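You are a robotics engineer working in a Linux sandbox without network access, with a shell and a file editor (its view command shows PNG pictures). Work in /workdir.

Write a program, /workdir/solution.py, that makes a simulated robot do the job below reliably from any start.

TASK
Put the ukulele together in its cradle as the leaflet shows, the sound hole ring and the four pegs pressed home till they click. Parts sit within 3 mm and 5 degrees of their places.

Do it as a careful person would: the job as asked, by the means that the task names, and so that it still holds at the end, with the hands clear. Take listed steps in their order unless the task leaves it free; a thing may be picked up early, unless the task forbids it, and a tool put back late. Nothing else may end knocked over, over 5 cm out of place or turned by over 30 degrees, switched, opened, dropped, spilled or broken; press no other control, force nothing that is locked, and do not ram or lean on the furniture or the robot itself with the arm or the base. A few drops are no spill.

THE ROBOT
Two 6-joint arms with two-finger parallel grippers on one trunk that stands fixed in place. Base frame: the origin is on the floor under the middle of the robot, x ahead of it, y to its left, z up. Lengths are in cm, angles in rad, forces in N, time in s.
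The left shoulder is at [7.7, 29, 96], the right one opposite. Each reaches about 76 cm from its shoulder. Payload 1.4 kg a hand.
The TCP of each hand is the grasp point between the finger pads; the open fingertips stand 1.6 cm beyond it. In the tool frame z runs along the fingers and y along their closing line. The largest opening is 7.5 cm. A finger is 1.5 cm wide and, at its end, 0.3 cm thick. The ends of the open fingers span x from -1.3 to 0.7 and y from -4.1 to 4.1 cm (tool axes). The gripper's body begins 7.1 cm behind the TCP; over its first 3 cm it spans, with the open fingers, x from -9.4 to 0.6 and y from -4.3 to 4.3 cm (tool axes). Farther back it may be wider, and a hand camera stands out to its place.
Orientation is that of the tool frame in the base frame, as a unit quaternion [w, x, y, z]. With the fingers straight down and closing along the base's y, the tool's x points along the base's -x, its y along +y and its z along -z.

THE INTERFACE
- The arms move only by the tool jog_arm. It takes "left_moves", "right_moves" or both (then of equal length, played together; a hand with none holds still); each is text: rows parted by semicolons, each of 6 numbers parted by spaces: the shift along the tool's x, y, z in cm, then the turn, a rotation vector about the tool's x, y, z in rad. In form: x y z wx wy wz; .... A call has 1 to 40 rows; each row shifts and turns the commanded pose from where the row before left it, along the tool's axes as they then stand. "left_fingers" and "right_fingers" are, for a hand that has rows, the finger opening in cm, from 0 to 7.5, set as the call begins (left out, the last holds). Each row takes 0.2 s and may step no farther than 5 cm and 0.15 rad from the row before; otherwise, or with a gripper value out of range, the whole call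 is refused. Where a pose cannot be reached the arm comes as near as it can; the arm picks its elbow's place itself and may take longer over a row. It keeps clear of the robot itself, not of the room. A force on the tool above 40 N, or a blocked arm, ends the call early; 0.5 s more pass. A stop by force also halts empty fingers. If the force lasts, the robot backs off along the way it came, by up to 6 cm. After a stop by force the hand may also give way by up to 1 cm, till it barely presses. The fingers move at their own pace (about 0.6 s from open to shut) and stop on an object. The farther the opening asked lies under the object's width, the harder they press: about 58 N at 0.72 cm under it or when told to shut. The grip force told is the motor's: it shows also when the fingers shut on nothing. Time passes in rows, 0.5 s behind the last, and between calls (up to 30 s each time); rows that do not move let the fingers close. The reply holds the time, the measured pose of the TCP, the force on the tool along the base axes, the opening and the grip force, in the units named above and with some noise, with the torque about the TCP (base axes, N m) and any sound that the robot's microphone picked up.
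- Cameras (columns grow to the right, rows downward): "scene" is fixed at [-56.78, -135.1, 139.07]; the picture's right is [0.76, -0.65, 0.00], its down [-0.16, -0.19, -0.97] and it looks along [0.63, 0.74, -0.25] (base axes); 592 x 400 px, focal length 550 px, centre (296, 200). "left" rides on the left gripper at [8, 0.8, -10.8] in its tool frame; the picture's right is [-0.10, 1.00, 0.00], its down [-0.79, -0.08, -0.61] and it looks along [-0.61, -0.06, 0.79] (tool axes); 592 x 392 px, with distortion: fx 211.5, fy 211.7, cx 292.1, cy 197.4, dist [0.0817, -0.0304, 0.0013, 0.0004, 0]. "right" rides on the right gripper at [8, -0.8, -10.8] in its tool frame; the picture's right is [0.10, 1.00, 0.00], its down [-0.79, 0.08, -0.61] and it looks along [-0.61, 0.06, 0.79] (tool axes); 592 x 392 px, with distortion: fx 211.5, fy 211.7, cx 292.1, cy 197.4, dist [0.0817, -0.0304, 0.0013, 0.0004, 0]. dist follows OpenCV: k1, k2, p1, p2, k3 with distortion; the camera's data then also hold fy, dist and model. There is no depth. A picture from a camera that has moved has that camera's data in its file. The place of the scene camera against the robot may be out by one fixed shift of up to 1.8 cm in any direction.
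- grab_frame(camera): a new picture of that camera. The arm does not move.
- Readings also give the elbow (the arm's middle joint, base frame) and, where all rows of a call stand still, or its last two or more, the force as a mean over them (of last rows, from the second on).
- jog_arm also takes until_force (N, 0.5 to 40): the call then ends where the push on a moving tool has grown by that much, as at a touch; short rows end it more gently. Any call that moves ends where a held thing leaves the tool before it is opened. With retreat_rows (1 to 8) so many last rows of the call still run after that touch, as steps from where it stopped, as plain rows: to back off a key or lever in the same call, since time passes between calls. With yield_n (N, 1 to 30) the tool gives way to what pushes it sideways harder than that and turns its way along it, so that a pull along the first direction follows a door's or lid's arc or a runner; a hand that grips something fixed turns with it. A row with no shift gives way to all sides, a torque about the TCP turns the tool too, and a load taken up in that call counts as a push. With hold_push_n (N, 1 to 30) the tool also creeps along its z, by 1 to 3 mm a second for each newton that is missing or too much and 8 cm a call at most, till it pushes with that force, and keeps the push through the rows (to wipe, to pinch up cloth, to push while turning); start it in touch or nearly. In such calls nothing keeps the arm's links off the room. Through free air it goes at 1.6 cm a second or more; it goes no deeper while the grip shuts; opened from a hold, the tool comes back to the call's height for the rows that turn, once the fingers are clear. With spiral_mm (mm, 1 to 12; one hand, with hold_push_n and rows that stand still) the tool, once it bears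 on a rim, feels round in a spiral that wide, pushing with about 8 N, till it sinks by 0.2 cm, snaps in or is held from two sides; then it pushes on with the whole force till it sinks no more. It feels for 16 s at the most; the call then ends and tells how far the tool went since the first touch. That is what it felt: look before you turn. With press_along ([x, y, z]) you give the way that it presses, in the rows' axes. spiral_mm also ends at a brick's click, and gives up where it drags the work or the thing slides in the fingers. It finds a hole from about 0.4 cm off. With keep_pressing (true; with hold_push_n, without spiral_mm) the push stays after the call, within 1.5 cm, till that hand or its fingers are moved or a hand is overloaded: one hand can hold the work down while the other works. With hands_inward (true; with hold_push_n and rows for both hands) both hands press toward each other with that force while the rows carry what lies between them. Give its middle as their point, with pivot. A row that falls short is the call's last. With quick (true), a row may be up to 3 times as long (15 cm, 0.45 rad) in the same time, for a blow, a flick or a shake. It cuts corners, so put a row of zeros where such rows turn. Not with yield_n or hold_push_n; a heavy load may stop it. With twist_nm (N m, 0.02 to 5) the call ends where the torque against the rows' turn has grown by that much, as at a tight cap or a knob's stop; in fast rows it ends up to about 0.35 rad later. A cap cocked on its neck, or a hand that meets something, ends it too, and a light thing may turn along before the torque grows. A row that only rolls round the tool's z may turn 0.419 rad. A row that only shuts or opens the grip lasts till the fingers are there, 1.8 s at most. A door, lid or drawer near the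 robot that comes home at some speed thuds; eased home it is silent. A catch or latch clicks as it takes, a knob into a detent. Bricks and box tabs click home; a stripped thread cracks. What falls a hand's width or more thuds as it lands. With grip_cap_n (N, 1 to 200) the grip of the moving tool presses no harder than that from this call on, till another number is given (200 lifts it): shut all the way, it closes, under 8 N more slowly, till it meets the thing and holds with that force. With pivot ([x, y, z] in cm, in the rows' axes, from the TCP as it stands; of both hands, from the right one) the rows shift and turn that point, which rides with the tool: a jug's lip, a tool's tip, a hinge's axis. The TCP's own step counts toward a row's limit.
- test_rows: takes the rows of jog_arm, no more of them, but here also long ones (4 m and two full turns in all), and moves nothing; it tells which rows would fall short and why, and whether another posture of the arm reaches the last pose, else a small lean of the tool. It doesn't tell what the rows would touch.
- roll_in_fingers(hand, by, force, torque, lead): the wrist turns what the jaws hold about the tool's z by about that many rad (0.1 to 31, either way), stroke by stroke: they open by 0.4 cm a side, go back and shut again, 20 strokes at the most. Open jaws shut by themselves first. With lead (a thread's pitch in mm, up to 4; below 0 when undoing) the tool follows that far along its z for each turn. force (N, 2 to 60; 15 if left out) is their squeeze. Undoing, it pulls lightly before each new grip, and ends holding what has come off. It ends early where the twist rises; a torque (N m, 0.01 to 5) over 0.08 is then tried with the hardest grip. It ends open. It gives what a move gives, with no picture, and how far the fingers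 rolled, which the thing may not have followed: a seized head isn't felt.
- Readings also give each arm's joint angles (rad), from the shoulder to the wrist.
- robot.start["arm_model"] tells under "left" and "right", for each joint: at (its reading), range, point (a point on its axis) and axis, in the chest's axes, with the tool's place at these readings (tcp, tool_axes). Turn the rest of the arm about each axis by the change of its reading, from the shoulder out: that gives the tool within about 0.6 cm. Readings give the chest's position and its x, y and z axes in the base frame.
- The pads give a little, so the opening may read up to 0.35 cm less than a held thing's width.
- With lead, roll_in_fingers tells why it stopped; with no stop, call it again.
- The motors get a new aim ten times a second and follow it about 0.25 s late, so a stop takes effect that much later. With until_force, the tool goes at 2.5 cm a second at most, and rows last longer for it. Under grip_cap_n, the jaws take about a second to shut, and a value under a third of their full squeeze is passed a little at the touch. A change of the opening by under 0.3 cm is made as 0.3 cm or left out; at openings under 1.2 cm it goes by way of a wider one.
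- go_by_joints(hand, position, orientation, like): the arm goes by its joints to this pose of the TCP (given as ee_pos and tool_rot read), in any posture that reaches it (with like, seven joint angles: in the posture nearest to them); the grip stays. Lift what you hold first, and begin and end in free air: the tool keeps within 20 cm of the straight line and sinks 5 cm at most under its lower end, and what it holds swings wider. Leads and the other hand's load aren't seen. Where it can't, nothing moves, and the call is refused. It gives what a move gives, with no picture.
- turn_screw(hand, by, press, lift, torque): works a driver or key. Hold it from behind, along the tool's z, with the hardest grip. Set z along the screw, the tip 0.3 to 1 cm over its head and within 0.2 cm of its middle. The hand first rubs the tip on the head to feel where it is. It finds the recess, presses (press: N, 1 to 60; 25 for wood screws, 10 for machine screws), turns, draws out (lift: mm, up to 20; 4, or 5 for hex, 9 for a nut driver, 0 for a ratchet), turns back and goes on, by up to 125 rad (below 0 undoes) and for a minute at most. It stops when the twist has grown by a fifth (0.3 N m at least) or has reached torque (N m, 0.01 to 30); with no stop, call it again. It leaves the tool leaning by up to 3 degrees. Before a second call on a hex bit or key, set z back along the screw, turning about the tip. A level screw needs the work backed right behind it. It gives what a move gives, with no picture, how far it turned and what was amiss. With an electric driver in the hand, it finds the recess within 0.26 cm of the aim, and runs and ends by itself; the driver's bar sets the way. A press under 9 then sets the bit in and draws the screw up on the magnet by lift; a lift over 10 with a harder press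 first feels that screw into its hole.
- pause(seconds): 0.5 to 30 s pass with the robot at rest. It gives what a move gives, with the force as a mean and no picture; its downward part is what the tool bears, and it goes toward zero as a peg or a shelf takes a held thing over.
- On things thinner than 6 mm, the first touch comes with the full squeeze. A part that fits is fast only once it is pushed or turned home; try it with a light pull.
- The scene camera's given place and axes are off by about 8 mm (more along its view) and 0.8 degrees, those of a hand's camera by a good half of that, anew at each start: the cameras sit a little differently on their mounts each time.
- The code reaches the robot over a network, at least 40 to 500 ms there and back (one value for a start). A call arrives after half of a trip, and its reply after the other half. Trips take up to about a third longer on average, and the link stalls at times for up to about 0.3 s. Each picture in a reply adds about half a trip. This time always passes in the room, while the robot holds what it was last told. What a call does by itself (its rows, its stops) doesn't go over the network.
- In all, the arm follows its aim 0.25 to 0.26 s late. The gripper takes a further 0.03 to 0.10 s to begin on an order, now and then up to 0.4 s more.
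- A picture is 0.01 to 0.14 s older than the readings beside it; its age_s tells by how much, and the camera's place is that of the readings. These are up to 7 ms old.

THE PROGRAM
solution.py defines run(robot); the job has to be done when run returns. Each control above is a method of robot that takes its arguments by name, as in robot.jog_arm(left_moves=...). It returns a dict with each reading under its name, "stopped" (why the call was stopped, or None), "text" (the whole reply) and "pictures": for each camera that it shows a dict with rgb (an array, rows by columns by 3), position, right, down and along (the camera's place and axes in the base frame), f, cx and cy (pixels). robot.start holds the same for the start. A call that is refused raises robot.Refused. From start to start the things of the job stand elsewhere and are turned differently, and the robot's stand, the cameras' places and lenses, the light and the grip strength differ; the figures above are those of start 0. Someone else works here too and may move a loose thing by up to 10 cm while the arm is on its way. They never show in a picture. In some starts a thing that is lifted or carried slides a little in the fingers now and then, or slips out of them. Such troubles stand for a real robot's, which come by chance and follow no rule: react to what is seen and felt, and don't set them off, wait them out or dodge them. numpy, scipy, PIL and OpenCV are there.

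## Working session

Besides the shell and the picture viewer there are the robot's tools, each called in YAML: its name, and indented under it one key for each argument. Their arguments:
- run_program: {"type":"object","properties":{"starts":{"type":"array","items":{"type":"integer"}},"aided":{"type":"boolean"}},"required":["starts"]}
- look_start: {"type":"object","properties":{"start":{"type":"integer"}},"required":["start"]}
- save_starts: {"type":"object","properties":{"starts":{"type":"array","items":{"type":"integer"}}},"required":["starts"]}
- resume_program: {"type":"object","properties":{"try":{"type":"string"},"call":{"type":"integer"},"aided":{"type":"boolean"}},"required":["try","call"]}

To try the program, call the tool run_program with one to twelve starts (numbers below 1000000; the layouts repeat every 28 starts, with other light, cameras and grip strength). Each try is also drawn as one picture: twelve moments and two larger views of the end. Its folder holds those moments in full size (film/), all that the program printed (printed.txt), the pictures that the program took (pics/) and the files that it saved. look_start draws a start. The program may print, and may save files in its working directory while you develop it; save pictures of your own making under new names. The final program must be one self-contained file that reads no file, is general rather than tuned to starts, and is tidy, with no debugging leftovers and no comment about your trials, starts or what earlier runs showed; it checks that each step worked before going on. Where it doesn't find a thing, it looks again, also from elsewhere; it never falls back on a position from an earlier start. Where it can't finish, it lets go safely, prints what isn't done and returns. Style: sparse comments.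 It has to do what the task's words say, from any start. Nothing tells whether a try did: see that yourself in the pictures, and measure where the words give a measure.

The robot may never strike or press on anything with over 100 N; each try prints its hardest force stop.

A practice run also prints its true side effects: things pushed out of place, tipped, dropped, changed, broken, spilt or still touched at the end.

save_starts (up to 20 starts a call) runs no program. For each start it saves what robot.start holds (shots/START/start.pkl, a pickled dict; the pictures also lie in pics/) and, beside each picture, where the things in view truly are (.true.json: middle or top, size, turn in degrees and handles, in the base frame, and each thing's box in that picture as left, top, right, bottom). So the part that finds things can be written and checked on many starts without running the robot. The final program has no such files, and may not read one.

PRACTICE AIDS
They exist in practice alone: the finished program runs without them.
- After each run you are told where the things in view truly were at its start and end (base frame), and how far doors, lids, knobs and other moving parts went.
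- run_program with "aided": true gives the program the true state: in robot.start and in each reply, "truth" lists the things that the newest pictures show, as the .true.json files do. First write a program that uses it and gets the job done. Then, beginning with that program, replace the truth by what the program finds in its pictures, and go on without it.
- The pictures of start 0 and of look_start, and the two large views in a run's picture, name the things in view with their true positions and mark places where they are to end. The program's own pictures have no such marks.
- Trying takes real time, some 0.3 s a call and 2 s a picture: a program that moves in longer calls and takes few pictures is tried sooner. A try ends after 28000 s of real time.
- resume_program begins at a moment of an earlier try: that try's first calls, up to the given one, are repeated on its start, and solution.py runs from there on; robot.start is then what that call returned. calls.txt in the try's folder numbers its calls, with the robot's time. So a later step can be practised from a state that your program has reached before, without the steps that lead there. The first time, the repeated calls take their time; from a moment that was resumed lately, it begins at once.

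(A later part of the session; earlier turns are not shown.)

```bash
cd /workdir/dev; cat src/b_shapes.py | sed -n 1,270p
```

```text
# ---------------------------------------------------------------- shapes

FELT, WOOD, ROSE, BONE, BLACK, MAPLE, CREAM, TABLE, BRASS, HAND, DARK, ROOM = range(12)
COLOURS = np.array([(77, 100, 118), (163, 93, 52), (76, 52, 42), (195, 190, 175), (38, 38, 40),
                    (157, 127, 82), (186, 166, 131), (134, 103, 77), (155, 140, 52), (58, 56, 53),
                    (36, 16, 5), (150, 140, 115)], float)


def area_vector(loop):
    return np.cross(loop, np.roll(loop, -1, -2)).sum(-2) / 2


def level(outline, z):
    return np.c_[outline, np.full(len(outline), z)]


def circle(radius, x=0., y=0., n=12):
    a = (np.arange(n) + .5) * 2 * np.pi / n
    return np.c_[np.cos(a), np.sin(a)] * radius * (1 + 3.3 / n ** 2) + (x, y)


def rectangle(x0, x1, y0, y1):
    return np.array([(x0, y0), (x1, y0), (x1, y1), (x0, y1)], float)


def mirrored(half):
    half = np.array(half, float)
    return np.r_[half, half[::-1] * (-1, 1)]


def rounded(line):
    pairs = np.stack([.75 * line[:-1] + .25 * line[1:], .25 * line[:-1] + .75 * line[1:]], 1)
    return np.r_[line[:1], pairs.reshape(-1, 2)[1:-1], line[-1:]]


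class Shape:
    """A solid as flat faces, with the edges between them."""

    def __init__(self):
        self.faces, self.edges, self.bold = [], [], None

    def loft(self, rings, material, bore=None):
        rings = np.array(rings, float)
        axis = unit(area_vector(rings[0]))
        if axis @ (rings[-1] - rings[0]).sum(0) < 0:
            rings, axis = rings[:, ::-1], -axis
        walls = [rings]
        if bore is not None:
            bore = np.array(bore, float)
            walls.append(bore[:, ::-1] if area_vector(bore[0]) @ axis > 0 else bore)
        self.faces.append(([w[0][::-1] for w in walls], -axis, material))
        self.faces.append(([w[-1] for w in walls], axis, material))
        for w in walls:
            ahead = np.roll(w, -1, 1)
            quads = np.stack([w[:-1], ahead[:-1], ahead[1:], w[1:]], 2)
            normals = unit(area_vector(quads))
            self.faces += [([q], n, material) for q, n in zip(quads.reshape(-1, 4, 3), normals.reshape(-1, 3))]
            cap = np.broadcast_to(axis, normals[:1].shape)
            around = np.stack([w, ahead, np.r_[-cap, normals], np.r_[normals, cap]], 2)
            along = np.stack([w[:-1], w[1:], np.roll(normals, 1, 1), normals], 2)
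            self.edges += [around.reshape(-1, 4, 3), along.reshape(-1, 4, 3)]
        return self

    def prism(self, outline, z0, z1, material, bore=None):
        bore = None if bore is None else [level(bore, z0), level(bore, z1)]
        return self.loft([level(outline, z0), level(outline, z1)], material, bore)

    def box(self, x0, x1, y0, y1, z0, z1, material):
        return self.prism(rectangle(x0, x1, y0, y1), z0, z1, material)

    def pin(self, x, y, z):
        return self.loft([level(circle(r, x, y, 8), z + h) for r, h in ((v(0.22), 0), (v(0.21), v(0.36)), (v(0.16), v(0.52)))], BONE)

    def mark(self, loop, normal, material, hole=None):
        loops = [l if (area_vector(l) @ normal > 0) == (k == 0) else l[::-1]
                 for k, l in enumerate([loop] if hole is None else [loop, hole])]
        loops = [l + .004 * normal for l in loops]
        self.faces.append((loops, normal, material))
        for l in loops:
            self.edges.append(np.stack([l, np.roll(l, -1, 0), 0 * l + normal, 0 * l - normal], 1))
        return self

    def done(self):
        fans = [[(f[0][0], a, b) for l in f for a, b in zip(l, np.roll(l, -1, 0))][1:] if len(f) > 1 else
                [(f[0][0], a, b) for a, b in zip(f[0][1:-1], f[0][2:])] for f, _, _ in self.faces]
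        self.triangles = np.array([t for fan in fans for t in fan])
        self.counts = np.array([len(fan) for fan in fans])
        self.centres = np.array([f[0].mean(0) for f, _, _ in self.faces])
        self.normals = np.array([n for _, n, _ in self.faces])
        self.materials = np.array([m for _, _, m in self.faces])
        self.edges = np.concatenate(self.edges)
        self.sharp = (self.edges[:, 2] * self.edges[:, 3]).sum(1) < .65
        self.low, self.high = self.edges[:, :2].min((0, 1)), self.edges[:, :2].max((0, 1))
        self.points = np.concatenate([np.linspace(a, b, 1 + int(norm(b - a)), endpoint=False) for a, b in self.edges[:, :2]])
        self.points = self.points[np.unique(np.round(self.points / .4), axis=0, return_index=True)[1]]
        return self

    def cast(self, origin, rays):
        """Depth and face number where rays from one point first meet the solid."""
        depth, face = np.full(len(rays), np.inf), np.zeros(len(rays), int)
        ends = (np.array([self.low - .01, self.high + .01]) - origin)[:, None] / (rays + 1e-12)
        near = np.flatnonzero(ends.max(0).min(1) > np.maximum(ends.min(0).max(1), 0))
        height = ((self.centres - origin) * self.normals).sum(1)
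        front = np.flatnonzero(height < 0)
        if len(near) and len(front):
            corners = self.triangles[np.repeat(height < 0, self.counts)] - origin
            sides = np.cross(corners, np.roll(corners, -1, 1))
            volume = (sides[:, 0] * corners[:, 2]).sum(1)
            sign = np.where(abs(volume) > 1e-9, np.sign(volume), 0)
            sides, d = (sides * sign[:, None, None]).astype(np.float32), rays[near].T.astype(np.float32)
            inside = (sides[:, 0] @ d >= 0) & (sides[:, 1] @ d >= 0) & (sides[:, 2] @ d >= 0)
            starts = np.cumsum(self.counts[front]) - self.counts[front]
            f, r = np.nonzero(np.add.reduceat(inside * sign.astype(np.int8)[:, None], starts, dtype=np.int8))
            f, r = front[f], near[r]
            t = abs(height[f] / ((self.normals[f] * rays[r]).sum(1) - 1e-12))
            order = np.argsort(-t)
            depth[r[order]], face[r[order]] = t[order], f[order]
        return depth, face


TOP = 5.6
TABLE_Z = -.9
SOUND_HOLE_Y = v(-3.54)
BRIDGE_PIN = (v(2.8), v(5.14))
NECK_PINS = (v(-3.31), v(-14.93))
NECK_DEPTH = v(4.15)
GROOVE = (v(-17.87), v(-18.47))
HEAD_HALF = 2.3
PEG_HOLES = v(-21.18) + v(-2.09) * np.arange(4)
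PEG_HOLE_Z = v(-0.92)
BUTTON_TO_SLOT = 4.03
PEG_RESTS = -6.7 + 4.2 * np.arange(4)


def board_shape():
    s = Shape().box(-22.5, 9.5, -54, 26, TABLE_Z, 0, TABLE).done()
    s.materials[1] = FELT
    return s


def table_shape():
    return Shape().box(-29, 50, -90, 60, TABLE_Z - 3, TABLE_Z, TABLE).done()


def body_shape():
    side = rounded(np.array([
        (.5, v(11.84)), (2, v(11.74)), (3.6, v(11.41)), (5, v(10.77)), (v(6.34), 9.8), (v(7.35), 8.4), (v(7.82), 6.8),
        (v(7.98), 5.2), (v(7.63), 3.5), (v(7.05), 1.8), (v(6.25), 0), (v(5.39), -1.4), (v(5.1), -2.7), (v(5.49), -4.2),
        (v(5.79), -6), (v(6.13), -7.8), (v(5.81), -9.2), (v(5.2), -10.4), (4.1, v(-11.36)), (2.8, v(-11.9)), (2, -12)]))
    s = Shape().prism(mirrored(side), 0, TOP - NECK_DEPTH, WOOD)
    s.prism(mirrored(np.r_[side, [(v(0.79), -12), (v(1.19), v(-10.41))]]), TOP - NECK_DEPTH, TOP, WOOD)
    s.mark(level(circle(v(2.12), 0, SOUND_HOLE_Y, 24), TOP), Z, DARK)
    return s.pin(BRIDGE_PIN[0], BRIDGE_PIN[1], TOP).pin(-BRIDGE_PIN[0], BRIDGE_PIN[1], TOP).done()


def cradle_shape():
    s, height, radius = Shape(), v(2.12), v(0.73)
    for x, y in ((v(6.21), v(-2.2)), (v(5.64), v(-11.33)), (v(6.91), v(10.54))):
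        s.prism(circle(radius, x, y), 0, height, MAPLE).prism(circle(radius, -x, y), 0, height, MAPLE)
    return s.done()


def crutch_shape(x, y0, y1, outer, inner, seat, top):
    outline = mirrored([(outer, 0), (outer, top), (inner, top), (inner, seat)]) + (x, 0)
    return Shape().loft([level(outline, y)[:, [0, 2, 1]] for y in (y0, y1)], MAPLE).done()


def peg_rests_shape():
    s, fork = Shape(), mirrored([(v(0.78), 0), (v(0.8), v(1.72)), (v(0.42), v(1.73)), (.3, 1.3)])
    y0, y1, half, y2, y3, top = v(-45.2), v(-46.04), v(0.38), v(-49.93), v(-51.31), v(1.25)
    for x in PEG_RESTS:
        s.loft([level(fork + (x, 0), y)[:, [0, 2, 1]] for y in (y0, y1)], MAPLE)
        s.box(x - half, x + half, y3, y2, 0, top, MAPLE)
    return s.done()


def holder_shape(x, length):
    return Shape().box(x - length, x + length, 19.7, 21.3, 0, v(1.06), MAPLE).done()


def rails_shape():
    return Shape().box(-19.8, -16.2, 19, 20, 0, .8, MAPLE).box(-19.8, -16.2, 4, 5, 0, .8, MAPLE).done()


def neck_shape():
    """Origin: the middle of the shoulder's top edge."""
    def section(y, half, side, depth, foot, top=0.):
        return level(mirrored([(half, top), (half, -side), (.8 * half + .2 * foot, -.4 * side - .6 * depth), (foot, -depth)]), y)[:, [0, 2, 1]]

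    wide, narrow, thick, floor = v(2.2), v(1.81), v(1.82), v(-0.32)
    half = lambda y: wide + (narrow - wide) * y / GROOVE[0]
    s = Shape().loft([section(0, wide, v(0.87), NECK_DEPTH, v(0.65)), section(-1.5, half(-1.5), v(0.56), NECK_DEPTH, v(0.9)),
                      section(-3.2, half(-3.2), v(0.66), v(1.53), v(0.9)), section(-5, half(-5), v(0.48), v(1.28), v(1)),
                      section(GROOVE[0], narrow, v(0.28), v(1.57), v(0.57))], WOOD)
    s.prism(mirrored([(v(1.15), 1.5), (v(0.77), 0)]), -NECK_DEPTH, 0, WOOD)
    s.box(-narrow, narrow, GROOVE[1], GROOVE[0], -thick, floor, WOOD)
    head = mirrored([(narrow, GROOVE[1]), (HEAD_HALF, v(-19.85)), (HEAD_HALF, v(-28.94)), (v(0.74), -30)])
    half_slot, y0, y1 = v(1.19), v(-20.19), v(-28.37)
    s.prism(head, -thick, 0, WOOD, mirrored([(half_slot - .25, y0), (half_slot, y0 - .25), (half_slot, y1 + .25), (half_slot - .25, y1)]))
    for k, y in enumerate(PEG_HOLES):
        side = 1 if k % 2 else -1
        bushing, bore = (level(circle(r, y, PEG_HOLE_Z), side * HEAD_HALF)[:, [2, 0, 1]] for r in (v(0.58), v(0.36)))
        s.mark(bushing, side * X, BRASS, bore).mark(bore, side * X, DARK)
    return s.pin(0, NECK_PINS[0], 0).pin(0, NECK_PINS[1], 0).done()


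def fretboard_shape():
    """Origin: on the underside, over the neck's origin."""
    end, top = v(-17.91), v(0.52)
    s = Shape().prism(mirrored([(v(2.26), end + 21), (v(1.78), end)]), 0, top, ROSE)
    for y in NECK_PINS:
        s.mark(level(circle(v(0.22), 0, y), top), Z, DARK)
    s.bold, half = sum(map(len, s.edges)), .07
    for y in v(-17.92) + v(34.57) * (1 - 2 ** (-np.arange(1, 16) / 12)):
        s.mark(level(rectangle(-1.75, 1.75, y - half, y + half), top + .04), Z, BONE)
    return s.done()


def strip_shape(length, thickness, material):
    return Shape().box(-length / 2, length / 2, -thickness / 2, thickness / 2, 0, 1.1, material).done()


def ring_shape():
    """Origin: the middle of the flange's underside."""
    top, foot, inner = v(0.32), v(-0.78), circle(v(1.77), n=28)
    outside = [level(circle(r, n=28), z) for r, z in ((2.08, foot), (2.08, 0), (2.8, 0), (2.8, top))]
    s = Shape().loft(outside, BONE, [level(inner, foot), level(inner, top)])
    return s.mark(level(circle(v(2.37), n=28), top), Z, BLACK, level(circle(v(2.19), n=28), top)).done()


def bridge_shape():
    """Origin: on the underside, between the pin holes."""
    top, y0, y1 = v(0.8), v(-1.1), v(1.07)
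    s = Shape().prism(mirrored([(3.25, y0), (3.4, y0 + .15), (3.4, y1 - .15), (3.25, y1)]), 0, top, ROSE)
    s.box(-v(2.22), v(2.14), v(0.3), v(1.03), top, v(0.91), CREAM)
    s.mark(level(rectangle(-v(2.25), v(2.23), v(-0.69), v(-0.33)), top), Z, DARK)
    for x in (-BRIDGE_PIN[0], BRIDGE_PIN[0]):
        s.mark(level(circle(v(0.22), x, 0), top), Z, DARK)
    return s.done()


def peg_shape():
    """Origin: the tip; the peg points along x."""
    turned = ((0, v(0.2)), (v(-0.27), v(0.29)), (v(-4.35), v(0.34)), (v(-4.38), v(0.53)), (v(-4.67), v(0.52)), (-5.1, v(0.41)))
    s = Shape().loft([level(circle(r), x)[:, [2, 0, 1]] for x, r in turned], BLACK)
    button = mirrored([(v(0.43), v(-5.12)), (.95, v(-5.69)), (.95, v(-6.88)), (v(0.45), -7.3)])[:, ::-1]
    return s.prism(button, -v(0.31), v(0.32), BONE).done()


def finger_shape(side):
    """In the tool's axes, with the pad at y = 0."""
    cuts = ((v(1.49), v(0.62), v(-0.58), v(-0.01), v(0.26)), (v(-1.13), v(0.61), v(-2.84), v(0.05), v(0.73)), (-5.5, .6, v(-6.25), v(0.38), v(2.56)))
    return Shape().loft([level(rectangle(back, front, side * pad, side * thick), z) for z, front, back, pad, thick in cuts], HAND).done()


def palm_shape():
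    s = Shape().box(-9.4, .9, -6.5, 6.5, -10, -6.25, HAND)
    return s.prism(circle(3.2, -4.4), -20, -10, HAND).done()


FIXTURES = dict(
    table=table_shape(), board=board_shape(), cradle=cradle_shape(),
    neck_rest=crutch_shape(0, v(-25.96), v(-28.05), v(2.93), v(2.41), v(3.79), v(4.92)),
    neck_stand=crutch_shape(-16.5, v(-31.99), v(-34.03), v(2.98), v(2.49), v(2.37), v(3.52)),
    peg_rests=peg_rests_shape(), nut_holder=holder_shape(-3.5, v(2.31)), saddle_holder=holder_shape(4, v(2.69)),
    rails=rails_shape())
SHAPES = dict(body=body_shape(), neck=neck_shape(), fretboard=fretboard_shape(), nut=strip_shape(3.6, v(0.51), BLACK),
              ring=ring_shape(), bridge=bridge_shape(), saddle=strip_shape(4.4, v(0.3), BONE), peg=peg_shape())
FINGERS = {side: finger_shape(side) for side in (-1, 1)}
PALM = palm_shape()
```

```bash
cd /workdir/runs; for d in 03[2-9]_start* 040_start*; do sed 's/  */ /g; s/\[ /[/g; s/, /,/g' $d/log.txt 2>/dev/null | grep "^RELEASED nut\|^insert nut\|^RELEASED fret" | sed "s/^/$d /" | cut -c1-190; done
```

```text
035_start1 RELEASED fretboard [0.29 -0.92 4.97] False T[52.7,-6.6,80.8] y-91.0 t0 T[52.6,-13.5,78.7] y-91.0 t0 T[52.9,12.7,78.0] y-90.0 t0
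035_start1 RELEASED fretboard [0.21 -0.20 0.97] False T[52.9,-6.7,80.8] y-90.0 t0 T[52.8,-13.6,78.7] y-90.0 t0 T[52.9,12.6,78.0] y-90.0 t0
035_start1 insert nut 0 0.29 [0.00 0.00 -0.00] [0.10 0.01 -0.29 0.10 0.01 -0.29] T[52.4,-17.5,81.5] y-91.0 t3 T[52.8,-13.6,78.7] y-90.0 t1 T[52.9,12.6,78.0] y-90.0 t0
035_start1 insert nut 1 -0.25 [-0.01 0.01 -0.00] [-0.01 0.14 0.26 -0.01 0.14 0.25] T[52.5,-17.6,81.0] y-91.0 t3 T[52.9,-13.6,78.3] y-90.0 t2 T[52.9,12.6,77.9] y-90.0 t0
035_start1 RELEASED nut [0.18 0.18 5.51] False T[52.8,-17.5,80.8] y-90.0 t0 T[52.9,-13.6,78.7] y-90.0 t0 T[52.9,12.6,78.0] y-90.0 t0
035_start1 insert nut 0 -0.45 [0.00 0.00 -0.00] [0.05 0.03 0.44 0.05 0.02 0.46] T[52.3,-17.3,81.1] y-88.0 t21 T[52.6,-13.8,78.6] y-90.0 t0 T[52.8,12.5,78.0] y-90.0 t0
035_start1 RELEASED nut [0.81 -0.60 8.33] False T[52.3,-17.8,80.7] y-90.0 t66 T[52.6,-13.8,78.7] y-90.0 t0 T[52.8,12.5,78.0] y-90.0 t0
035_start12 RELEASED fretboard [0.09 -0.07 5.31] False T[52.2,-17.0,80.8] y-92.0 t0 T[51.9,-23.9,78.7] y-92.0 t0 T[53.0,2.2,78.0] y-92.0 t0
035_start12 RELEASED fretboard [0.02 -0.04 0.31] False T[52.2,-17.1,80.8] y-93.0 t0 T[51.9,-23.9,78.7] y-93.0 t0 T[53.0,2.2,78.0] y-92.0 t0
035_start12 insert nut 0 -0.20 [-0.00 0.00 0.00] [-0.03 -0.01 0.21 -0.03 -0.01 0.19] T[51.5,-27.8,80.9] y-93.0 t2 T[51.9,-23.9,78.7] y-92.0 t1 T[53.0,2.2,78.0] y-92.0 t0
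035_start12 RELEASED nut [0.24 -0.06 2.00] False T[51.5,-27.8,80.8] y-93.0 t0 T[51.9,-23.9,78.7] y-92.0 t0 T[53.0,2.2,78.0] y-92.0 t0
035_start12 insert nut 0 -0.38 [0.00 0.00 -0.00] [-0.08 -0.05 0.37 -0.08 -0.05 0.39] T[52.0,-28.0,81.2] y88.0 t31 T[51.8,-24.0,78.7] y-93.0 t0 T[53.0,2.2,78.0] y-93.0 t0
035_start12 RELEASED nut [0.41 -0.68 14.52] False T[52.1,-27.0,80.7] y101.0 t89 T[51.7,-24.0,78.7] y-93.0 t1 T[53.0,2.2,78.0] y-92.0 t0
035_start13 RELEASED fretboard [0.12 -0.07 0.47] False T[48.2,3.4,80.8] y-89.0 t0 T[48.3,-3.4,78.7] y-89.0 t0 T[48.0,22.8,78.0] y-90.0 t0
035_start13 insert nut 0 0.05 [-0.00 0.00 0.00] [-0.22 0.27 0.00 -0.22 0.30 -0.08] T[48.1,-7.7,81.0] y-87.0 t2 T[48.3,-3.4,78.7] y-89.0 t0 T[48.0,22.8,78.0] y-90.0 t0
035_start13 RELEASED nut [0.59 0.22 1.33] False T[48.2,-7.7,81.1] y-87.0 t0 T[48.3,-3.3,78.7] y-89.0 t0 T[48.0,22.8,78.0] y-90.0 t0
035_start14 RELEASED fretboard [0.63 -0.16 0.70] False T[52.6,-1.9,80.8] y-93.0 t0 T[52.2,-8.8,78.7] y-93.0 t0 T[53.6,17.3,78.0] y-93.0 t0
035_start14 RELEASED fretboard [0.17 0.39 1.59] False T[52.4,-2.3,81.2] y-93.0 t3 T[52.1,-9.0,78.7] y-93.0 t3 T[53.6,17.1,78.0] y-93.0 t0
035_start14 insert nut 0 -0.27 [0.00 0.00 0.00] [-0.90 0.69 0.36 -0.90 0.66 0.19] T[52.4,-13.6,80.7] y-93.0 t3 T[52.3,-9.0,78.4] y-93.0 t1 T[53.6,17.1,78.0] y-93.0 t0
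035_start14 RELEASED nut [1.18 0.19 2.15] False T[52.6,-13.6,81.1] y-93.0 t0 T[52.3,-9.0,78.7] y-93.0 t0 T[53.6,17.1,78.0] y-93.0 t0
035_start14 insert nut 0 -0.04 [0.00 0.00 0.00] [-0.52 0.00 0.08 -0.52 0.04 0.01] T[52.1,-12.9,81.1] y-94.0 t0 T[52.3,-9.0,78.7] y-93.0 t0 T[53.6,17.1,78.0] y-93.0 t0
035_start14 RELEASED nut [0.38 -0.19 1.56] False T[52.2,-12.9,80.8] y-92.0 t0 T[52.3,-9.0,78.7] y-93.0 t0 T[53.6,17.1,78.0] y-93.0 t0
035_start14 insert nut 0 -0.29 [0.00 0.00 -0.00] [-0.06 -0.35 0.31 -0.06 -0.38 0.26] T[51.9,-12.3,81.0] y-92.0 t11 T[52.2,-9.1,78.6] y-93.0 t0 T[53.6,17.0,78.0] y-93.0 t0
035_start14 RELEASED nut [0.15 -0.12 11.64] False T[51.9,-12.2,81.1] y-92.0 t0 T[52.2,-9.1,78.7] y-93.0 t0 T[53.6,17.0,78.0] y-93.0 t0
035_start14 insert nut 0 -0.19 [-0.00 0.00 0.00] [-0.69 -0.11 0.25 -0.69 -0.11 0.13] T[53.3,-13.0,80.3] y-94.0 t8 T[52.4,-9.0,78.2] y-92.0 t2 T[53.6,17.1,77.9] y-93.0 t0
035_start14 RELEASED nut [0.48 0.62 0.47] False T[53.5,-13.0,80.8] y-93.0 t0 T[52.5,-9.1,78.7] y-92.0 t0 T[53.6,17.1,78.0] y-93.0 t0
035_start14 insert nut 0 -0.26 [0.00 0.00 -0.00] [-1.69 -0.42 0.41 -1.68 -0.34 0.09] T[54.4,-12.9,80.4] y-92.0 t6 T[52.7,-8.9,78.4] y-92.0 t1 T[53.6,17.2,78.0] y-92.0 t0
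036_start1 RELEASED fretboard False T[52.2,-6.6,80.8] y-91.0 t0 T[52.1,-13.5,78.7] y-91.0 t0
036_start1 insert nut 0 0.06 [-0.01 -0.18 -0.07 -0.01 -0.18 -0.06] T[51.8,-17.3,81.1] y88.0 t2 T[52.0,-13.5,78.4] y-92.0 t1
036_start1 RELEASED nut False T[51.8,-17.3,80.8] y88.0 t0 T[52.1,-13.5,78.7] y-92.0 t0
036_start12 RELEASED fretboard False T[52.8,-17.1,80.8] y-92.0 t0 T[52.5,-24.0,78.7] y-92.0 t0
036_start12 insert nut 0 0.20 [0.01 -0.12 -0.20 0.01 -0.13 -0.20] T[52.2,-27.7,81.2] y-92.0 t2 T[52.5,-23.9,78.7] y-92.0 t0
036_start12 RELEASED nut False T[52.3,-27.8,80.8] y-92.0 t0 T[52.5,-23.9,78.7] y-92.0 t0
036_start13 RELEASED fretboard False T[48.0,3.7,80.8] y-89.0 t0 T[48.1,-3.3,78.7] y-89.0 t0
036_start13 insert nut 0 0.37 [-0.02 -0.04 -0.36 -0.02 -0.03 -0.38] T[48.0,-7.1,81.2] y-90.0 t2 T[48.1,-3.2,78.7] y-89.0 t1
036_start13 insert nut 1 0.43 [-0.13 0.14 -0.42 -0.13 0.14 -0.43] T[48.0,-7.2,81.3] y-90.0 t2 T[48.1,-3.2,78.7] y-89.0 t0
036_start13 insert nut 2 0.45 [-0.12 -0.02 -0.45 -0.12 -0.02 -0.45] T[48.1,-7.0,81.3] y-90.0 t2 T[48.1,-3.2,78.7] y-90.0 t0
036_start13 insert nut 3 0.25 [-0.10 0.19 -0.24 -0.10 0.19 -0.25] T[48.1,-7.3,81.1] y-90.0 t2 T[48.1,-3.2,78.7] y-90.0 t1
036_start13 RELEASED nut False T[48.1,-7.4,81.1] y-89.0 t0 T[48.1,-3.2,78.7] y-90.0 t0
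036_start13 insert nut 0 0.09 [0.03 -0.13 -0.09 0.03 -0.13 -0.10] T[47.9,-6.9,81.1] y-90.0 t2 T[48.2,-3.1,78.7] y-90.0 t0
036_start13 RELEASED nut False T[47.8,-7.0,80.8] y-90.0 t0 T[48.2,-3.1,78.7] y-90.0 t0
036_start13 insert nut 0 0.05 [-0.07 -0.20 -0.03 -0.07 -0.21 -0.06] T[47.8,-7.1,80.9] y-91.0 t10 T[47.8,-3.2,78.6] y-91.0 t0
036_start13 RELEASED nut False T[47.8,-7.1,81.0] y-91.0 t21 T[47.8,-3.2,78.7] y-91.0 t0
036_start14 RELEASED fretboard False T[52.6,-2.3,81.3] y-93.0 t13 T[52.4,-9.0,78.7] y-93.0 t0
036_start14 insert nut 0 0.36 [0.00 -0.17 -0.36 0.00 -0.17 -0.36] T[52.1,-12.7,81.3] y87.0 t1 T[52.4,-8.9,78.7] y-93.0 t1
036_start14 insert nut 1 0.63 [-0.05 -0.17 -0.64 -0.05 -0.17 -0.62] T[52.2,-12.6,81.6] y87.0 t1 T[52.4,-8.9,78.7] y-93.0 t1
036_start14 insert nut 2 0.37 [0.08 -0.25 -0.37 0.08 -0.25 -0.36] T[52.0,-12.6,81.3] y87.0 t1 T[52.4,-8.9,78.7] y-93.0 t1
036_start14 insert nut 3 0.34 [0.01 -0.24 -0.34 0.01 -0.22 -0.34] T[52.0,-12.6,81.3] y87.0 t1 T[52.4,-8.8,78.7] y-93.0 t0
036_start14 insert nut 4 0.41 [-0.02 -0.35 -0.41 -0.02 -0.35 -0.41] T[52.0,-12.4,81.5] y87.0 t2 T[52.4,-8.9,78.5] y-93.0 t1
036_start14 insert nut 5 0.19 [0.01 -0.20 -0.19 0.01 -0.20 -0.18] T[52.0,-12.7,81.3] y87.0 t2 T[52.4,-8.9,78.7] y-93.0 t1
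036_start14 RELEASED nut False T[52.0,-12.9,81.0] y86.0 t49 T[52.4,-8.9,78.7] y-93.0 t0
037_start11 RELEASED fretboard False T[51.6,-1.7,80.8] y-90.0 t0 T[51.6,-8.6,78.7] y-90.0 t0
037_start11 insert nut 0 False 0.80 [0.15 0.76 -0.00] T[51.3,-11.7,81.6] y-89.0 t1 T[51.6,-8.5,78.7] y-90.0 t1
037_start11 insert nut 1 False 0.66 [0.03 0.77 -0.00] T[51.2,-11.6,81.5] y-90.0 t1 T[51.7,-8.5,78.6] y-90.0 t1
037_start11 insert nut 2 False 0.71 [0.07 0.77 -0.00] T[51.3,-11.6,81.5] y-89.0 t1 T[51.7,-8.5,78.6] y-90.0 t1
037_start11 insert nut 0 False 0.63 [-0.02 0.70 -0.00] T[51.6,-11.6,81.6] y-90.0 t1 T[51.7,-8.5,78.7] y-90.0 t1
037_start11 insert nut 1 False 0.62 [-0.02 0.69 -0.00] T[51.6,-11.7,81.6] y-90.0 t2 T[51.7,-8.5,78.7] y-90.0 t1
037_start11 insert nut 2 False 0.54 [-0.06 0.72 -0.00] T[51.5,-11.7,81.6] y-90.0 t2 T[51.7,-8.5,78.6] y-90.0 t1
037_start11 insert nut 0 True 0.27 [0.18 0.30 -0.00] T[51.6,-12.3,81.1] y-91.0 t1 T[51.6,-8.4,78.7] y-90.0 t0
037_start11 RELEASED nut False T[51.7,-12.3,80.8] y-89.0 t0 T[51.6,-8.4,78.7] y-90.0 t0
037_start2 RELEASED fretboard False T[52.7,-6.6,80.8] y-92.0 t0 T[52.4,-13.6,78.7] y-92.0 t0
037_start2 insert nut 0 False 0.53 [-0.02 0.86 -0.00] T[52.2,-16.6,81.6] y87.0 t3 T[52.4,-13.6,78.6] y-92.0 t1
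037_start2 insert nut 1 False 0.66 [-0.08 0.87 0.00] T[52.1,-16.6,81.7] y87.0 t3 T[52.4,-13.6,78.7] y-92.0 t0
037_start2 insert nut 2 False 0.76 [0.00 0.66 -0.00] T[52.1,-16.8,81.8] y87.0 t4 T[52.4,-13.5,78.7] y-92.0 t0
037_start2 insert nut 0 False 0.53 [-0.04 0.80 -0.00] T[52.1,-16.7,81.6] y-93.0 t3 T[52.4,-13.5,78.7] y-92.0 t1
037_start2 insert nut 1 False 0.50 [0.06 0.67 -0.00] T[52.1,-16.8,81.6] y-93.0 t3 T[52.4,-13.5,78.6] y-92.0 t1
037_start2 insert nut 2 False 0.58 [-0.03 0.88 -0.00] T[52.0,-16.5,81.7] y-93.0 t3 T[52.3,-13.5,78.7] y-92.0 t0
037_start2 insert nut 0 True 0.09 [0.10 0.24 -0.00] T[52.9,-17.3,80.8] y87.0 t6 T[52.3,-13.5,78.7] y-92.0 t1
037_start2 RELEASED nut False T[52.9,-17.4,80.8] y88.0 t0 T[52.4,-13.5,78.7] y-92.0 t0
037_start2 RELEASED nut False T[52.3,-17.4,80.8] y89.0 t0 T[52.4,-13.6,78.7] y-92.0 t0
037_start3 RELEASED fretboard False T[52.7,-11.5,80.8] y-91.0 t0 T[52.6,-18.4,78.7] y-90.0 t0
037_start3 insert nut 0 False 0.47 [0.15 0.69 -0.00] T[52.3,-21.6,81.8] y90.0 t4 T[52.6,-18.4,78.7] y-90.0 t0
037_start3 insert nut 1 False 0.53 [0.05 0.68 -0.00] T[52.2,-21.6,81.9] y90.0 t4 T[52.6,-18.4,78.7] y-91.0 t0
037_start3 insert nut 2 False 0.47 [0.10 0.74 -0.00] T[52.3,-21.5,81.8] y90.0 t4 T[52.6,-18.4,78.7] y-91.0 t0
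037_start3 insert nut 0 False 0.81 [0.06 1.00 -0.00] T[52.5,-21.3,81.7] y-89.0 t1 T[52.6,-18.2,78.7] y-90.0 t0
037_start3 insert nut 1 False 0.57 [0.02 0.75 -0.00] T[52.5,-21.3,81.6] y-90.0 t1 T[52.6,-18.2,78.7] y-90.0 t1
037_start3 insert nut 2 False 0.61 [0.11 0.85 -0.00] T[52.5,-21.1,81.6] y-89.0 t2 T[52.6,-18.2,78.7] y-90.0 t0
037_start3 insert nut 0 False 0.61 [0.03 0.86 0.00] T[52.6,-21.1,81.6] y90.0 t4 T[52.5,-18.2,78.6] y-90.0 t1
037_start3 insert nut 1 False 0.60 [-0.03 0.73 0.00] T[52.5,-21.2,81.7] y89.0 t5 T[52.5,-18.2,78.7] y-90.0 t0
037_start3 insert nut 2 False 0.59 [0.06 0.69 0.00] T[52.6,-21.3,81.6] y89.0 t4 T[52.6,-18.2,78.6] y-90.0 t0
037_start3 insert nut 0 True 0.08 [0.12 0.14 -0.00] T[52.4,-22.0,81.2] y-90.0 t1 T[52.6,-18.2,78.7] y-90.0 t0
037_start3 RELEASED nut False T[52.5,-22.1,80.8] y-90.0 t0 T[52.6,-18.2,78.7] y-90.0 t0
037_start5 RELEASED fretboard False T[53.0,3.2,80.8] y-91.0 t0 T[52.9,-3.7,78.7] y-91.0 t0
037_start5 insert nut 0 False 0.67 [0.05 0.70 -0.00] T[51.9,-6.7,81.8] y-92.0 t2 T[52.9,-3.7,78.7] y-91.0 t0
037_start5 insert nut 1 False 0.75 [-0.03 0.99 -0.00] T[51.8,-6.4,81.9] y-91.0 t3 T[52.9,-3.7,78.7] y-91.0 t0
037_start5 insert nut 2 False 0.46 [-0.15 0.69 0.00] T[51.8,-6.8,81.8] y-92.0 t3 T[52.9,-3.7,78.7] y-91.0 t0
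037_start5 insert nut 0 False 0.64 [0.03 0.79 0.00] T[52.9,-6.6,81.5] y89.0 t1 T[52.9,-3.7,78.6] y-91.0 t1
037_start5 insert nut 1 False 1.06 [0.13 0.89 -0.00] T[52.9,-6.7,81.8] y89.0 t1 T[52.9,-3.6,78.7] y-91.0 t0
037_start5 insert nut 2 False 0.57 [0.17 0.77 -0.00] T[52.9,-6.8,81.5] y89.0 t1 T[52.9,-3.6,78.5] y-91.0 t1
037_start5 insert nut 0 False 0.61 [0.13 0.89 0.00] T[52.9,-7.0,81.7] y-91.0 t6 T[52.9,-3.6,78.7] y-91.0 t0
037_start5 insert nut 1 False 0.62 [0.03 0.67 0.00] T[52.8,-7.2,81.7] y-91.0 t9 T[52.9,-3.6,78.7] y-91.0 t0
037_start5 insert nut 2 False 0.68 [0.08 1.03 0.00] T[52.8,-6.9,81.7] y-90.0 t11 T[52.8,-3.6,78.7] y-91.0 t1
039_start11 RELEASED fretboard False T[48.7,-2.7,80.8] y-96.0 t0 T[48.0,-9.5,78.7] y-96.0 t0
039_start11 insert nut 0 False -0.09 [0.03 0.74 -0.00] T[47.7,-12.9,80.8] y84.0 t2 T[48.1,-8.9,78.5] y-96.0 t1
039_start11 insert nut 1 True 0.12 [0.03 0.38 -0.00] T[47.8,-12.8,81.0] y83.0 t0 T[48.1,-8.7,78.6] y-96.0 t0
039_start11 RELEASED nut False T[47.8,-12.7,81.0] y84.0 t22 T[48.2,-8.8,78.7] y-96.0 t0
039_start11 RELEASED nut False T[47.9,-12.7,81.0] y85.0 t27 T[48.2,-8.8,78.7] y-96.0 t0
039_start11 insert nut 0 False -0.28 [-0.05 0.69 0.00] T[47.8,-12.6,80.5] y84.0 t7 T[48.3,-8.8,78.4] y-96.0 t1
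039_start11 insert nut 1 False -0.02 [0.08 0.59 0.00] T[48.0,-12.5,80.8] y84.0 t7 T[48.4,-8.7,78.7] y-95.0 t1
039_start11 insert nut 2 False -0.20 [-0.10 0.71 0.00] T[48.0,-12.7,80.7] y86.0 t9 T[48.4,-8.8,78.5] y-95.0 t2
039_start11 insert nut 3 False -0.15 [0.02 0.86 0.00] T[48.3,-12.5,80.9] y85.0 t8 T[48.5,-8.7,78.7] y-95.0 t1
039_start11 insert nut 0 False 0.76 [-0.11 0.75 0.00] T[48.1,-12.2,81.5] y-94.0 t1 T[48.4,-8.8,78.7] y-95.0 t2
039_start11 insert nut 1 False 0.76 [-0.03 0.73 0.01] T[48.1,-12.2,81.5] y-95.0 t1 T[48.2,-8.9,78.7] y-95.0 t2
039_start11 insert nut 2 False 0.59 [0.01 0.82 0.01] T[47.9,-12.2,81.3] y-95.0 t1 T[47.9,-8.8,78.5] y-95.0 t3
039_start11 insert nut 3 False 0.66 [-0.11 0.77 0.01] T[47.5,-12.2,81.4] y-96.0 t1 T[47.7,-8.8,78.6] y-96.0 t3
039_start11 insert nut 0 False 0.09 [0.01 0.72 0.01] T[47.5,-12.4,80.7] y-96.0 t1 T[47.8,-8.5,78.7] y-96.0 t1
039_start11 insert nut 1 True -0.38 [0.12 0.33 0.00] T[47.6,-12.4,80.5] y-96.0 t1 T[47.9,-8.5,78.5] y-96.0 t1
039_start11 RELEASED nut False T[47.6,-12.5,80.8] y-96.0 t0 T[48.0,-8.6,78.7] y-96.0 t0
039_start11 RELEASED nut False T[47.5,-12.6,80.7] y-95.0 t0 T[47.9,-8.7,78.7] y-95.0 t0
039_start18 RELEASED fretboard False T[47.7,-13.0,80.8] y-97.0 t0 T[46.9,-19.9,78.7] y-97.0 t0
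039_start18 insert nut 0 False 0.12 [0.02 0.73 0.00] T[46.4,-23.3,81.0] y-97.0 t1 T[47.0,-19.3,78.6] y-97.0 t0
039_start18 insert nut 1 False 0.03 [0.10 0.93 0.00] T[46.5,-22.7,81.0] y-97.0 t1 T[47.1,-18.7,78.6] y-97.0 t0
039_start18 insert nut 2 True -0.22 [-0.12 0.07 0.00] T[46.4,-22.8,80.8] y-97.0 t0 T[47.0,-18.7,78.4] y-97.0 t1
039_start18 RELEASED nut False T[46.7,-22.7,81.0] y-96.0 t25 T[47.1,-18.9,78.7] y-96.0 t0
039_start18 insert nut 0 False -0.39 [-0.05 0.72 0.00] T[46.7,-22.6,80.7] y-96.0 t9 T[47.1,-18.8,78.4] y-96.0 t1
039_start18 insert nut 1 True -0.37 [-0.02 0.53 0.00] T[46.6,-22.6,80.7] y-96.0 t9 T[47.0,-18.8,78.5] y-96.0 t1
039_start18 RELEASED nut False T[46.6,-22.7,80.8] y-96.0 t0 T[47.0,-18.9,78.7] y-96.0 t0
039_start3 RELEASED fretboard False T[49.3,-12.7,80.8] y-95.0 t0 T[48.7,-19.6,78.7] y-95.0 t0
039_start3 insert nut 0 False -0.06 [0.06 0.72 0.00] T[48.5,-23.0,80.8] y-95.0 t2 T[48.8,-19.1,78.6] y-95.0 t0
039_start3 insert nut 1 True -0.25 [0.04 0.25 0.00] T[48.5,-23.0,80.7] y-95.0 t1 T[48.8,-19.1,78.5] y-95.0 t0
039_start3 RELEASED nut False T[48.5,-23.0,80.8] y-95.0 t0 T[48.8,-19.1,78.7] y-95.0 t0
039_start3 RELEASED nut False T[48.1,-23.2,80.8] y-95.0 t0 T[48.4,-19.3,78.7] y-95.0 t0
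039_start5 RELEASED fretboard False T[50.5,2.2,80.8] y-95.0 t0 T[49.9,-4.6,78.7] y-95.0 t0
039_start5 insert nut 0 True -0.05 [0.28 0.43 -0.00] T[49.6,-8.3,81.0] y-95.0 t1 T[50.0,-4.3,78.6] y-95.0 t0
039_start5 RELEASED nut False T[49.7,-8.2,81.0] y-95.0 t23 T[50.0,-4.3,78.7] y-95.0 t0
040_start0 RELEASED fretboard False T[49.3,-7.9,80.8] y-97.0 t0 T[48.5,-14.7,78.7] y-97.0 t0
040_start0 insert nut 0 True 0.26 [-0.12 0.22 -0.00] T[47.7,-18.3,81.1] y-97.0 t0 T[48.6,-14.6,78.7] y-97.0 t0
040_start0 RELEASED nut False T[48.1,-18.5,81.0] y-97.0 t23 T[48.5,-14.7,78.7] y-97.0 t0
040_start0 insert nut 0 False 0.58 [0.19 0.68 -0.00] T[48.3,-18.1,81.4] y-97.0 t4 T[48.5,-14.7,78.7] y-97.0 t0
040_start0 insert nut 1 False 0.56 [-0.07 0.72 0.00] T[48.1,-18.0,81.5] y-97.0 t5 T[48.5,-14.7,78.7] y-97.0 t0
040_start0 insert nut 2 False 0.50 [-0.02 0.69 0.00] T[48.1,-18.1,81.5] y-97.0 t7 T[48.5,-14.7,78.7] y-97.0 t0
040_start0 insert nut 3 False 0.55 [0.20 0.78 -0.00] T[48.3,-17.9,81.5] y-97.0 t7 T[48.5,-14.7,78.7] y-97.0 t0
```

```bash
cd /workdir/dev; cat src/h_scene.py
```

```text
# ---------------------------------------------------------------- the scene

PARK = ((22, 42, 99), 30, 0)
THIN = ('nut', 'saddle', 'peg')
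SEARCHED = ((4, 21), (-10, 22), (-15, -5), (-13, -24), (11, 13), (-5, -46), (3, -25), (12, 0), (-24, 5), (2, -48), (-24, -30), (0, 0))


def poses_of(bodies):
    return {body: (body.T, body.cov) for body in bodies}


def restore(poses):
    for body, (T, cov) in poses.items():
        body.move_to(T)
        body.cov = cov


class Scene:
    """What is known of the kit, and the moves that serve to see it."""

    def __init__(self, robot):
        self.robot, self.arms = robot, [Arm(robot, name) for name in SIDES]
        self.arms[0].partner, self.arms[1].partner = self.arms[::-1]
        self.body = Part('body')
        self.body.found = True
        self.fixtures = [Thing(name, shape, mute=name in ('table', 'rails')) for name, shape in FIXTURES.items()] + [self.body]
        self.parts = [Part(kind) for kind in ('neck', 'fretboard', 'ring', 'bridge', 'peg', 'peg', 'peg', 'peg', 'nut', 'saddle')]
        self.table, self.neck = self.named('table'), self.named('neck')
        self.views, self.random = [], np.random.default_rng(0)

    def named(self, name):
        return next(thing for thing in self.fixtures + self.parts if thing.name == name)

    def standing(self):
        return [part for part in self.parts if part.found and not part.riding]

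    def things(self, arm):
        return self.fixtures + self.standing() + ([arm.held] if arm.held else []) + hand_things(arm.opening)

    def space(self, without=None):
        return Space([(part.shape, part.T) for part in self.standing() if part is not without], self.table.T)

    def picture(self, arm):
        view = View(self.robot.grab_frame(camera=arm.name)['pictures'][arm.name], arm.T, arm.mount)
        view.cov, view.opening = arm.doubt()[1] + spread(.1, .2), arm.opening
        dump(self, arm, view) #DEV
        return view

    def station(self, arm, place, heading, lean):
        """Goes to a pose given in the base frame, well above the table."""
        arm.swing(backward(arm.side, pose(np.multiply(place, (1, arm.side, 1)), leaning(heading * arm.side * DEG, lean * DEG))), 7.5)

    def locate(self, arm):
        """Finds the camera's place on the hand and the board's place before the arm."""
        for place, lean in (((40, 25, 97), 16), ((36, 18, 102), 10), ((42, 32, 104), 8), ((34, 26, 96), 24)):
            self.station(arm, place, 0, lean)
            view, hand = self.picture(arm), hand_things(arm.opening)
            start, cov = view.T, view.cov
            fingers, mounts, view.mount = hand_things(arm.opening, False), [], np.eye(4)
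            for x, z in itertools.product((-.4, .4), (-1.3, 0, 1.3)):
                view.T, view.cov = arm.mount @ pose((0, x, z)), spread(.5, .25)
                mounts.append((agreement(view.fit(fingers, [view], (16, 10, 6, 3, 2)), fingers)[0], view.T))
            share, view.mount = max(mounts, key=lambda mount: mount[0])
            log('mount', share, gap(arm.mount, view.mount)) #DEV
            for seed in range(3 * (share > .75)):
                view.T, view.cov = start, cov
                align_by_colour(view, hand, seed)
                view.cov = spread(1.5, 3)
                view.fit(self.fixtures + hand, [view], (16, 10))
                view.cov = spread(1., 2)
                if agreement(view.fit(self.fixtures + hand, [view], (10, 6, 3)), self.fixtures)[0] > .6:
                    arm.mount = view.mount
                    arm.learn(view.T, view.cov)
                    arm.mismatches = 0
                    self.views.append(view)
                    log('located', arm.name, arm.errors[:3], arm.errors[3:9] / DEG) #DEV
                    return
        raise Trouble('the board was not found')

    def park(self, arm):
        T = arm.pose_at(backward(arm.side, pose(np.multiply(PARK[0], (1, arm.side, 1)), leaning(PARK[1] * arm.side * DEG, 0))))
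        if norm(gap(arm.T, T)[:3]) > 3:
            self.travel(arm, T, alone=False)

    def raised(self, arm, T, height):
        """Joint angles for a pose above T, drawn toward the shoulder as far as the reach demands."""
        inward = unit((shoulder(arm.side) + arm.errors[:3] - T[:3, 3]) * (1, 1, 0))
        options = arm.joints(np.array([moved(T, height * (Z + share * inward)) for share in (0, .15, .3, .6, -.3, -.6)]))
        return options[np.argmax(np.minimum(leeway(options), .1))]

    def travel(self, arm, T, opening=None, alone=True):
        """Takes the hand to a pose, over whatever lies between; to be alone, it sends the other one aside."""
        if alone:
            self.park(arm.partner)
        space, goal = self.space(), arm.joints(T)
        load = apply(arm.held.T, arm.held.shape.points) if arm.held else np.zeros((0, 3))
        width, best = max(arm.opening, opening or 0), None
        for up, down in sorted(itertools.product((0, 3, 6, 10, 15), repeat=2), key=sum):
            stops = [self.raised(arm, arm.T, up), self.raised(arm, T, down)]
            poses = np.array([arm.pose_at(q) for q in np.linspace(*stops, 4 + int(abs(stops[1] - stops[0]).max() / .06))])
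            room = space.room(arm, moved(poses, -1.2 * Z), width, load).min()
            if leeway(stops[1]) > -.05 and (leeway(stops[0]) > -.05 or not up) and (best is None or room > best[0]):
                best = room, up, down, stops
                if room == len(MARGINS):
                    break
        if best is None or best[0] < 1:
            raise Trouble('there is no free way for the %s hand' % arm.name)
        _, up, down, stops = best
        log('travel', arm.name, best[:3], T[:3, 3]) #DEV
        if up:
            arm.line(arm.pose_at(stops[0]), 2.5)
        arm.swing(stops[1] if down else goal, opening)
        if down:
            arm.line(T, 2.)

    def match(self, view, things, free):
        """Fits a view and the free parts; where that is poor, again with a wider reach or with the neck swung in its joint."""
        only = self.fixtures + [thing for part in free for thing in part.group()]
        before, swinging, best = poses_of([view, *free]), self.neck.seat and self.neck in free, (-1,)
        for reaches, swing in [((12, 6, 3, 2), 0), ((24, 16, 10, 6, 3, 2), 0)] + [((12, 6, 3, 2), a) for a in (-1.2, 1.2, -2.4, 2.4) if swinging]:
            restore(before)
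            self.neck.move_to(self.neck.T @ pose(turn=rot(swing * DEG * Z)))
            view.cov = view.cov * (reaches[0] / 12) ** 3
            result = view.fit(things, [view, *free], reaches, only)
            share, count = agreement(result, {*self.fixtures, *(part for part in free if not part.riding and result[part][0] > .5)})
            share = (share * count + .6 * 8) / (count + 8)  # a picture of the bare table neither agrees nor disagrees
            score = min(share, result[self.neck][0] if swinging and result[self.neck][1] > 40 else 1)
            if score > best[0] + .04:
                best = score, share, result, poses_of(before)
            if score > .55:
                break
        restore(best[3])
        return best[1:3]

    def look(self, arm, *focus):
        """Takes a picture and corrects the arm's pose and the near parts' by it; the parts in focus have to show."""
        view, things = self.picture(arm), self.things(arm)
        riders = [rider for part in [self.body, *self.parts] for rider in part.riders]
        free = [part for part in [self.body, *self.parts] if part in things and part not in riders and
                (part in focus or part.riding or view.range_of(part) < 30)]
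        for part in free:
            part.expect(part in focus)
        before = poses_of([view, *free])
        share, result = self.match(view, things, free)
        log('look', arm.name, share, gap(before[view][0], view.T) * (1, 1, 1, 57, 57, 57), *['%s %.2f %d' % (p.name, *result[p]) for p in free]) #DEV
        if share < .45:
            restore(before)
            snap(view, things) #DEV
            arm.mismatches += 1
            raise Trouble('a picture does not match the scene')
        arm.mismatches = 0
        arm.learn(view.T, view.cov)
        self.views = self.views[-5:] + [view]
        if arm.held: log('  held', gap(before[arm.held][0], arm.held.T) * (1, 1, 1, 57, 57, 57), apply(arm.T @ arm.held.T, arm.held.middle), np.arcsin((arm.T @ arm.held.T)[2, :2]) / DEG, truth(arm.held)) #DEV
        for part in free:
            if part is not self.body and not part.seat and result[part][0] < (.35 if part.riding and part.name == 'nut' else .7) and result[part][1] > 12:
                self.refit(view, things, part, result[part][0], *before[part])
        snap(view, things) #DEV
        for part in focus:
            if not part.found:
                raise Trouble('the %s is not where it was' % part.name)
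        return view

    def refit(self, view, things, part, share, T, cov):
        """Tries wider for a part that fits badly, and gives it up if it is clearly gone."""
        best = share, part.T, part.cov
        for k in range(8):
            part.move_to(T)
            part.cov = cov
            if part.riding:
                part.cov = cov + part.slide(.4, 16)
            else:
                part.loosen(.4, 6 if part.name not in ('neck', 'fretboard') else 2)
            if k:
                part.move_to(T @ step(self.random.multivariate_normal(np.zeros(6), part.cov)))
            share = view.fit(things, [part], (10, 6, 3, 2), part.group())[part][0]
            if share > best[0] + .08:
                best = share, part.T, part.cov
        share, T, part.cov = best
        part.move_to(T)
        there, shown = presence(view, things, part)
        log('  refit', part.name, share, there, shown) #DEV
        if shown > .3 and (share < .35 or share < .55 and there < .4):
            self.lose(part)

    def lose(self, part):
        part.last_seen = next((apply(arm.T, part.place) for arm in self.arms if arm.held is part), part.place)
        part.found, self.views = False, self.views[-1:]

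    def face(self, part, view):
        """Turns a part that looks much alike from both sides round, if the picture speaks for that."""
        things, T, options = self.fixtures + self.standing() + hand_things(view.opening), part.T, []
        for turn in HALF_TURNS[:2]:
            part.T, part.cov = T @ turn, part.doubt(.1, 1)
            share = view.fit(things, [part], (3, 2), [part])[part][0]
            options.append((share + min(presence(view, things, part)[0], 1), part.T))
        log('  face', options[0][0], options[1][0]) #DEV
        part.T = options[int(options[1][0] > options[0][0] + .08)][1]

    def guesses(self, part, view, known):
        """Poses that a missing part may have, with the height of what it would lie on: first its holders, then by colour."""
        yield [(T, None) for T in HOLDERS.get(part.name, []) if all(norm(T[:3, 3] - other.T[:3, 3]) > 1 for other in self.standing())]
        heights = self.space().heights
        for floors in [(0, TABLE_Z)] + [(TOP, TOP + .56)] * (part.handled and part.name != 'neck'):
            evidence, found = unexplained(view, known, part.name in THIN and floors[0] == 0), []
            for floor, turn in itertools.product(floors, RESTING[part.name]):
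                allowed = lambda plan: ~kept_out(plan, self.table.T) & ((floor <= 0) | (abs(heights[cells(plan)] - floor) < .35))
                found += [(T, floor) for T in candidates(view, evidence, part.shape, turn, floor, allowed, 4)]
            yield found

    def spot(self, part, view):
        """The best pose that one picture offers for a missing part: its score, the pose, its covariance and flatness."""
        known, best = self.fixtures + self.standing() + hand_things(view.opening), (0,)
        for guesses in self.guesses(part, view, known):
            for part.T, floor in guesses:
                level = part.floor()
                if floor in (0, TABLE_Z) and level not in (floor, None):
                    continue
                part.flat, part.cov = floor is None or level == floor and part.name not in ('neck', 'peg'), part.doubt(.03, .3)
                part.loosen(*((.1, 1) if floor is None else (.6, 3 if part.name in ('neck', 'fretboard') else 9)))
                share, count = view.fit(known + [part], [part], (4, 2) if floor is None else (10, 6, 3, 2), [part], 2)[part]
                there, shown = presence(view, known + [part], part)
                score = share * min(there / .75, 1) * min(shown / .6, 1) * min(count / 25, 1) * min(42 / view.range_of(part), 1) ** .5
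                if kept_out(part.place[:2], self.table.T, 1.3 * (part.name in THIN)) or part.name == 'saddle' and floor is None and there < .7:
                    score = 0
                if score > best[0] and not any(norm(part.place - place) < 1.5 for place in part.not_at):
                    best = score, part.T, part.cov, part.flat
            if best[0] > .75:
                break
        return best

    def viewpoint(self, point, nearest, along):
        """An arm and a pose from which its camera has a free and near view of a point, from above or along a direction."""
        space, options = self.space(), []
        for arm in self.arms:
            heading = np.arctan2(*(point - shoulder(arm.side) - arm.errors[:3])[1::-1])
            draws = self.random.uniform((-.6, -.15, .15, nearest), (.6, .9, .62, 44), (400, 4))
            turns = np.array([leaning(heading + a, lean) for a, lean, _, _ in draws])
            rays = (turns @ rot(-draws[:, 2:3] * Y))[..., 2]
            poses = np.array([pose(point - d * ray - R @ arm.mount[:3, 3], R) for R, ray, d in zip(turns, rays, draws[:, 3])])
            sight = point - rays[:, None] * np.arange(1.5, 16, .5)[:, None]
            able = (leeway(arm.joints(poses)) > .1) & (space.room(arm, moved(poses, -2.5 * Z), 7.5) == len(MARGINS))
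            cost = draws[:, 3] + rays @ (14 * Z if along is None else -45 * along) + 30 * (sight[..., 2] < space.heights[cells(sight)]).any(1) + 5 * abs(draws[:, 0])
            cost += 6 * (norm(arm.T[:3, 3] - poses[:, :3, 3]) > 30) + 12 * (norm(arm.T[:3, 3] - poses[:, :3, 3]) < 5)
            options += [(c, arm, T) for c, T in zip(cost[able], poses[able])]
        if not options:
            raise Trouble('a place cannot be looked at')
        return min(options, key=lambda option: option[0])[1:]

    def look_at(self, point, *focus, nearest=19, along=None):
        arm, T = self.viewpoint(np.array(point, float), nearest, along)
        self.travel(arm, T, 7.5)
        return self.look(arm, *focus)

    def glance(self, point):
        try:
            return [self.look_at(point)]
        except Trouble:
            if any(arm.mismatches > 1 for arm in self.arms):
                raise
            return []

    def find(self, part, looks=40):
        """Seeks a part in the latest pictures, then in new ones from all over the board.

        A weak find, and a thin part outside its holder, count only if a second picture shows the same.
        """
        places = [np.r_[place, 0] if place[0] < 10 else apply(self.table.T, (*place, 0)) for place in SEARCHED]
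        homes = [apply(T, part.middle) for T in HOLDERS.get(part.name, [])]
        if part.last_seen is not None:
            places = sorted(places + [part.last_seen], key=lambda place: norm(place - part.last_seen))
        part.not_at, suspect, views = part.not_at[-2:], None, self.views
        for k in range(looks):
            score, *found = max([(0,)] + [self.spot(part, view) for view in views], key=lambda result: result[0])
            middle = apply(found[0], part.middle) if score > .45 else None
            log('find', part.name, score, middle) #DEV
            again = suspect is not None and middle is not None and norm(middle - suspect) < 1.5
            plain = part.name not in THIN or middle is not None and any(norm(middle - home) < .5 for home in homes)
            if score > .6 and again or score > .72 and plain:
                part.found, (part.T, part.cov, part.flat) = True, found
                return True
            if suspect is not None:
                part.not_at.append(suspect)
            if k % 14 == 13:
                part.not_at = []
            suspect = None if again else middle
            if suspect is None:
                places.append(places.pop(0))
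            views = self.glance(places[-1] if suspect is None else suspect)
        return False


SNAPS = [0] #DEV
DUMPS = [] #DEV
def dump(job, arm, view): #DEV
    DUMPS.append(dict(arm=arm.name, snap=SNAPS[0] + 1, T=view.T, cov=view.cov, mount=view.mount, opening=view.opening, table=job.table.T, parts=[(p.T, p.cov, p.found, p.riding, p.flat, p.seat and job.seats.index(p.seat)) for p in job.parts + [job.body]], truth=TRUTH.get('now'))) #DEV
def snap(view, things): #DEV
    import sys; sys.path.insert(0, '/workdir/dev'); import viz #DEV
    SNAPS[0] += 1; cv2.imwrite('o%03d.jpg' % SNAPS[0], viz.overlay(None, view, things, 2, spacing=3)); log('  snap', SNAPS[0]) #DEV
```

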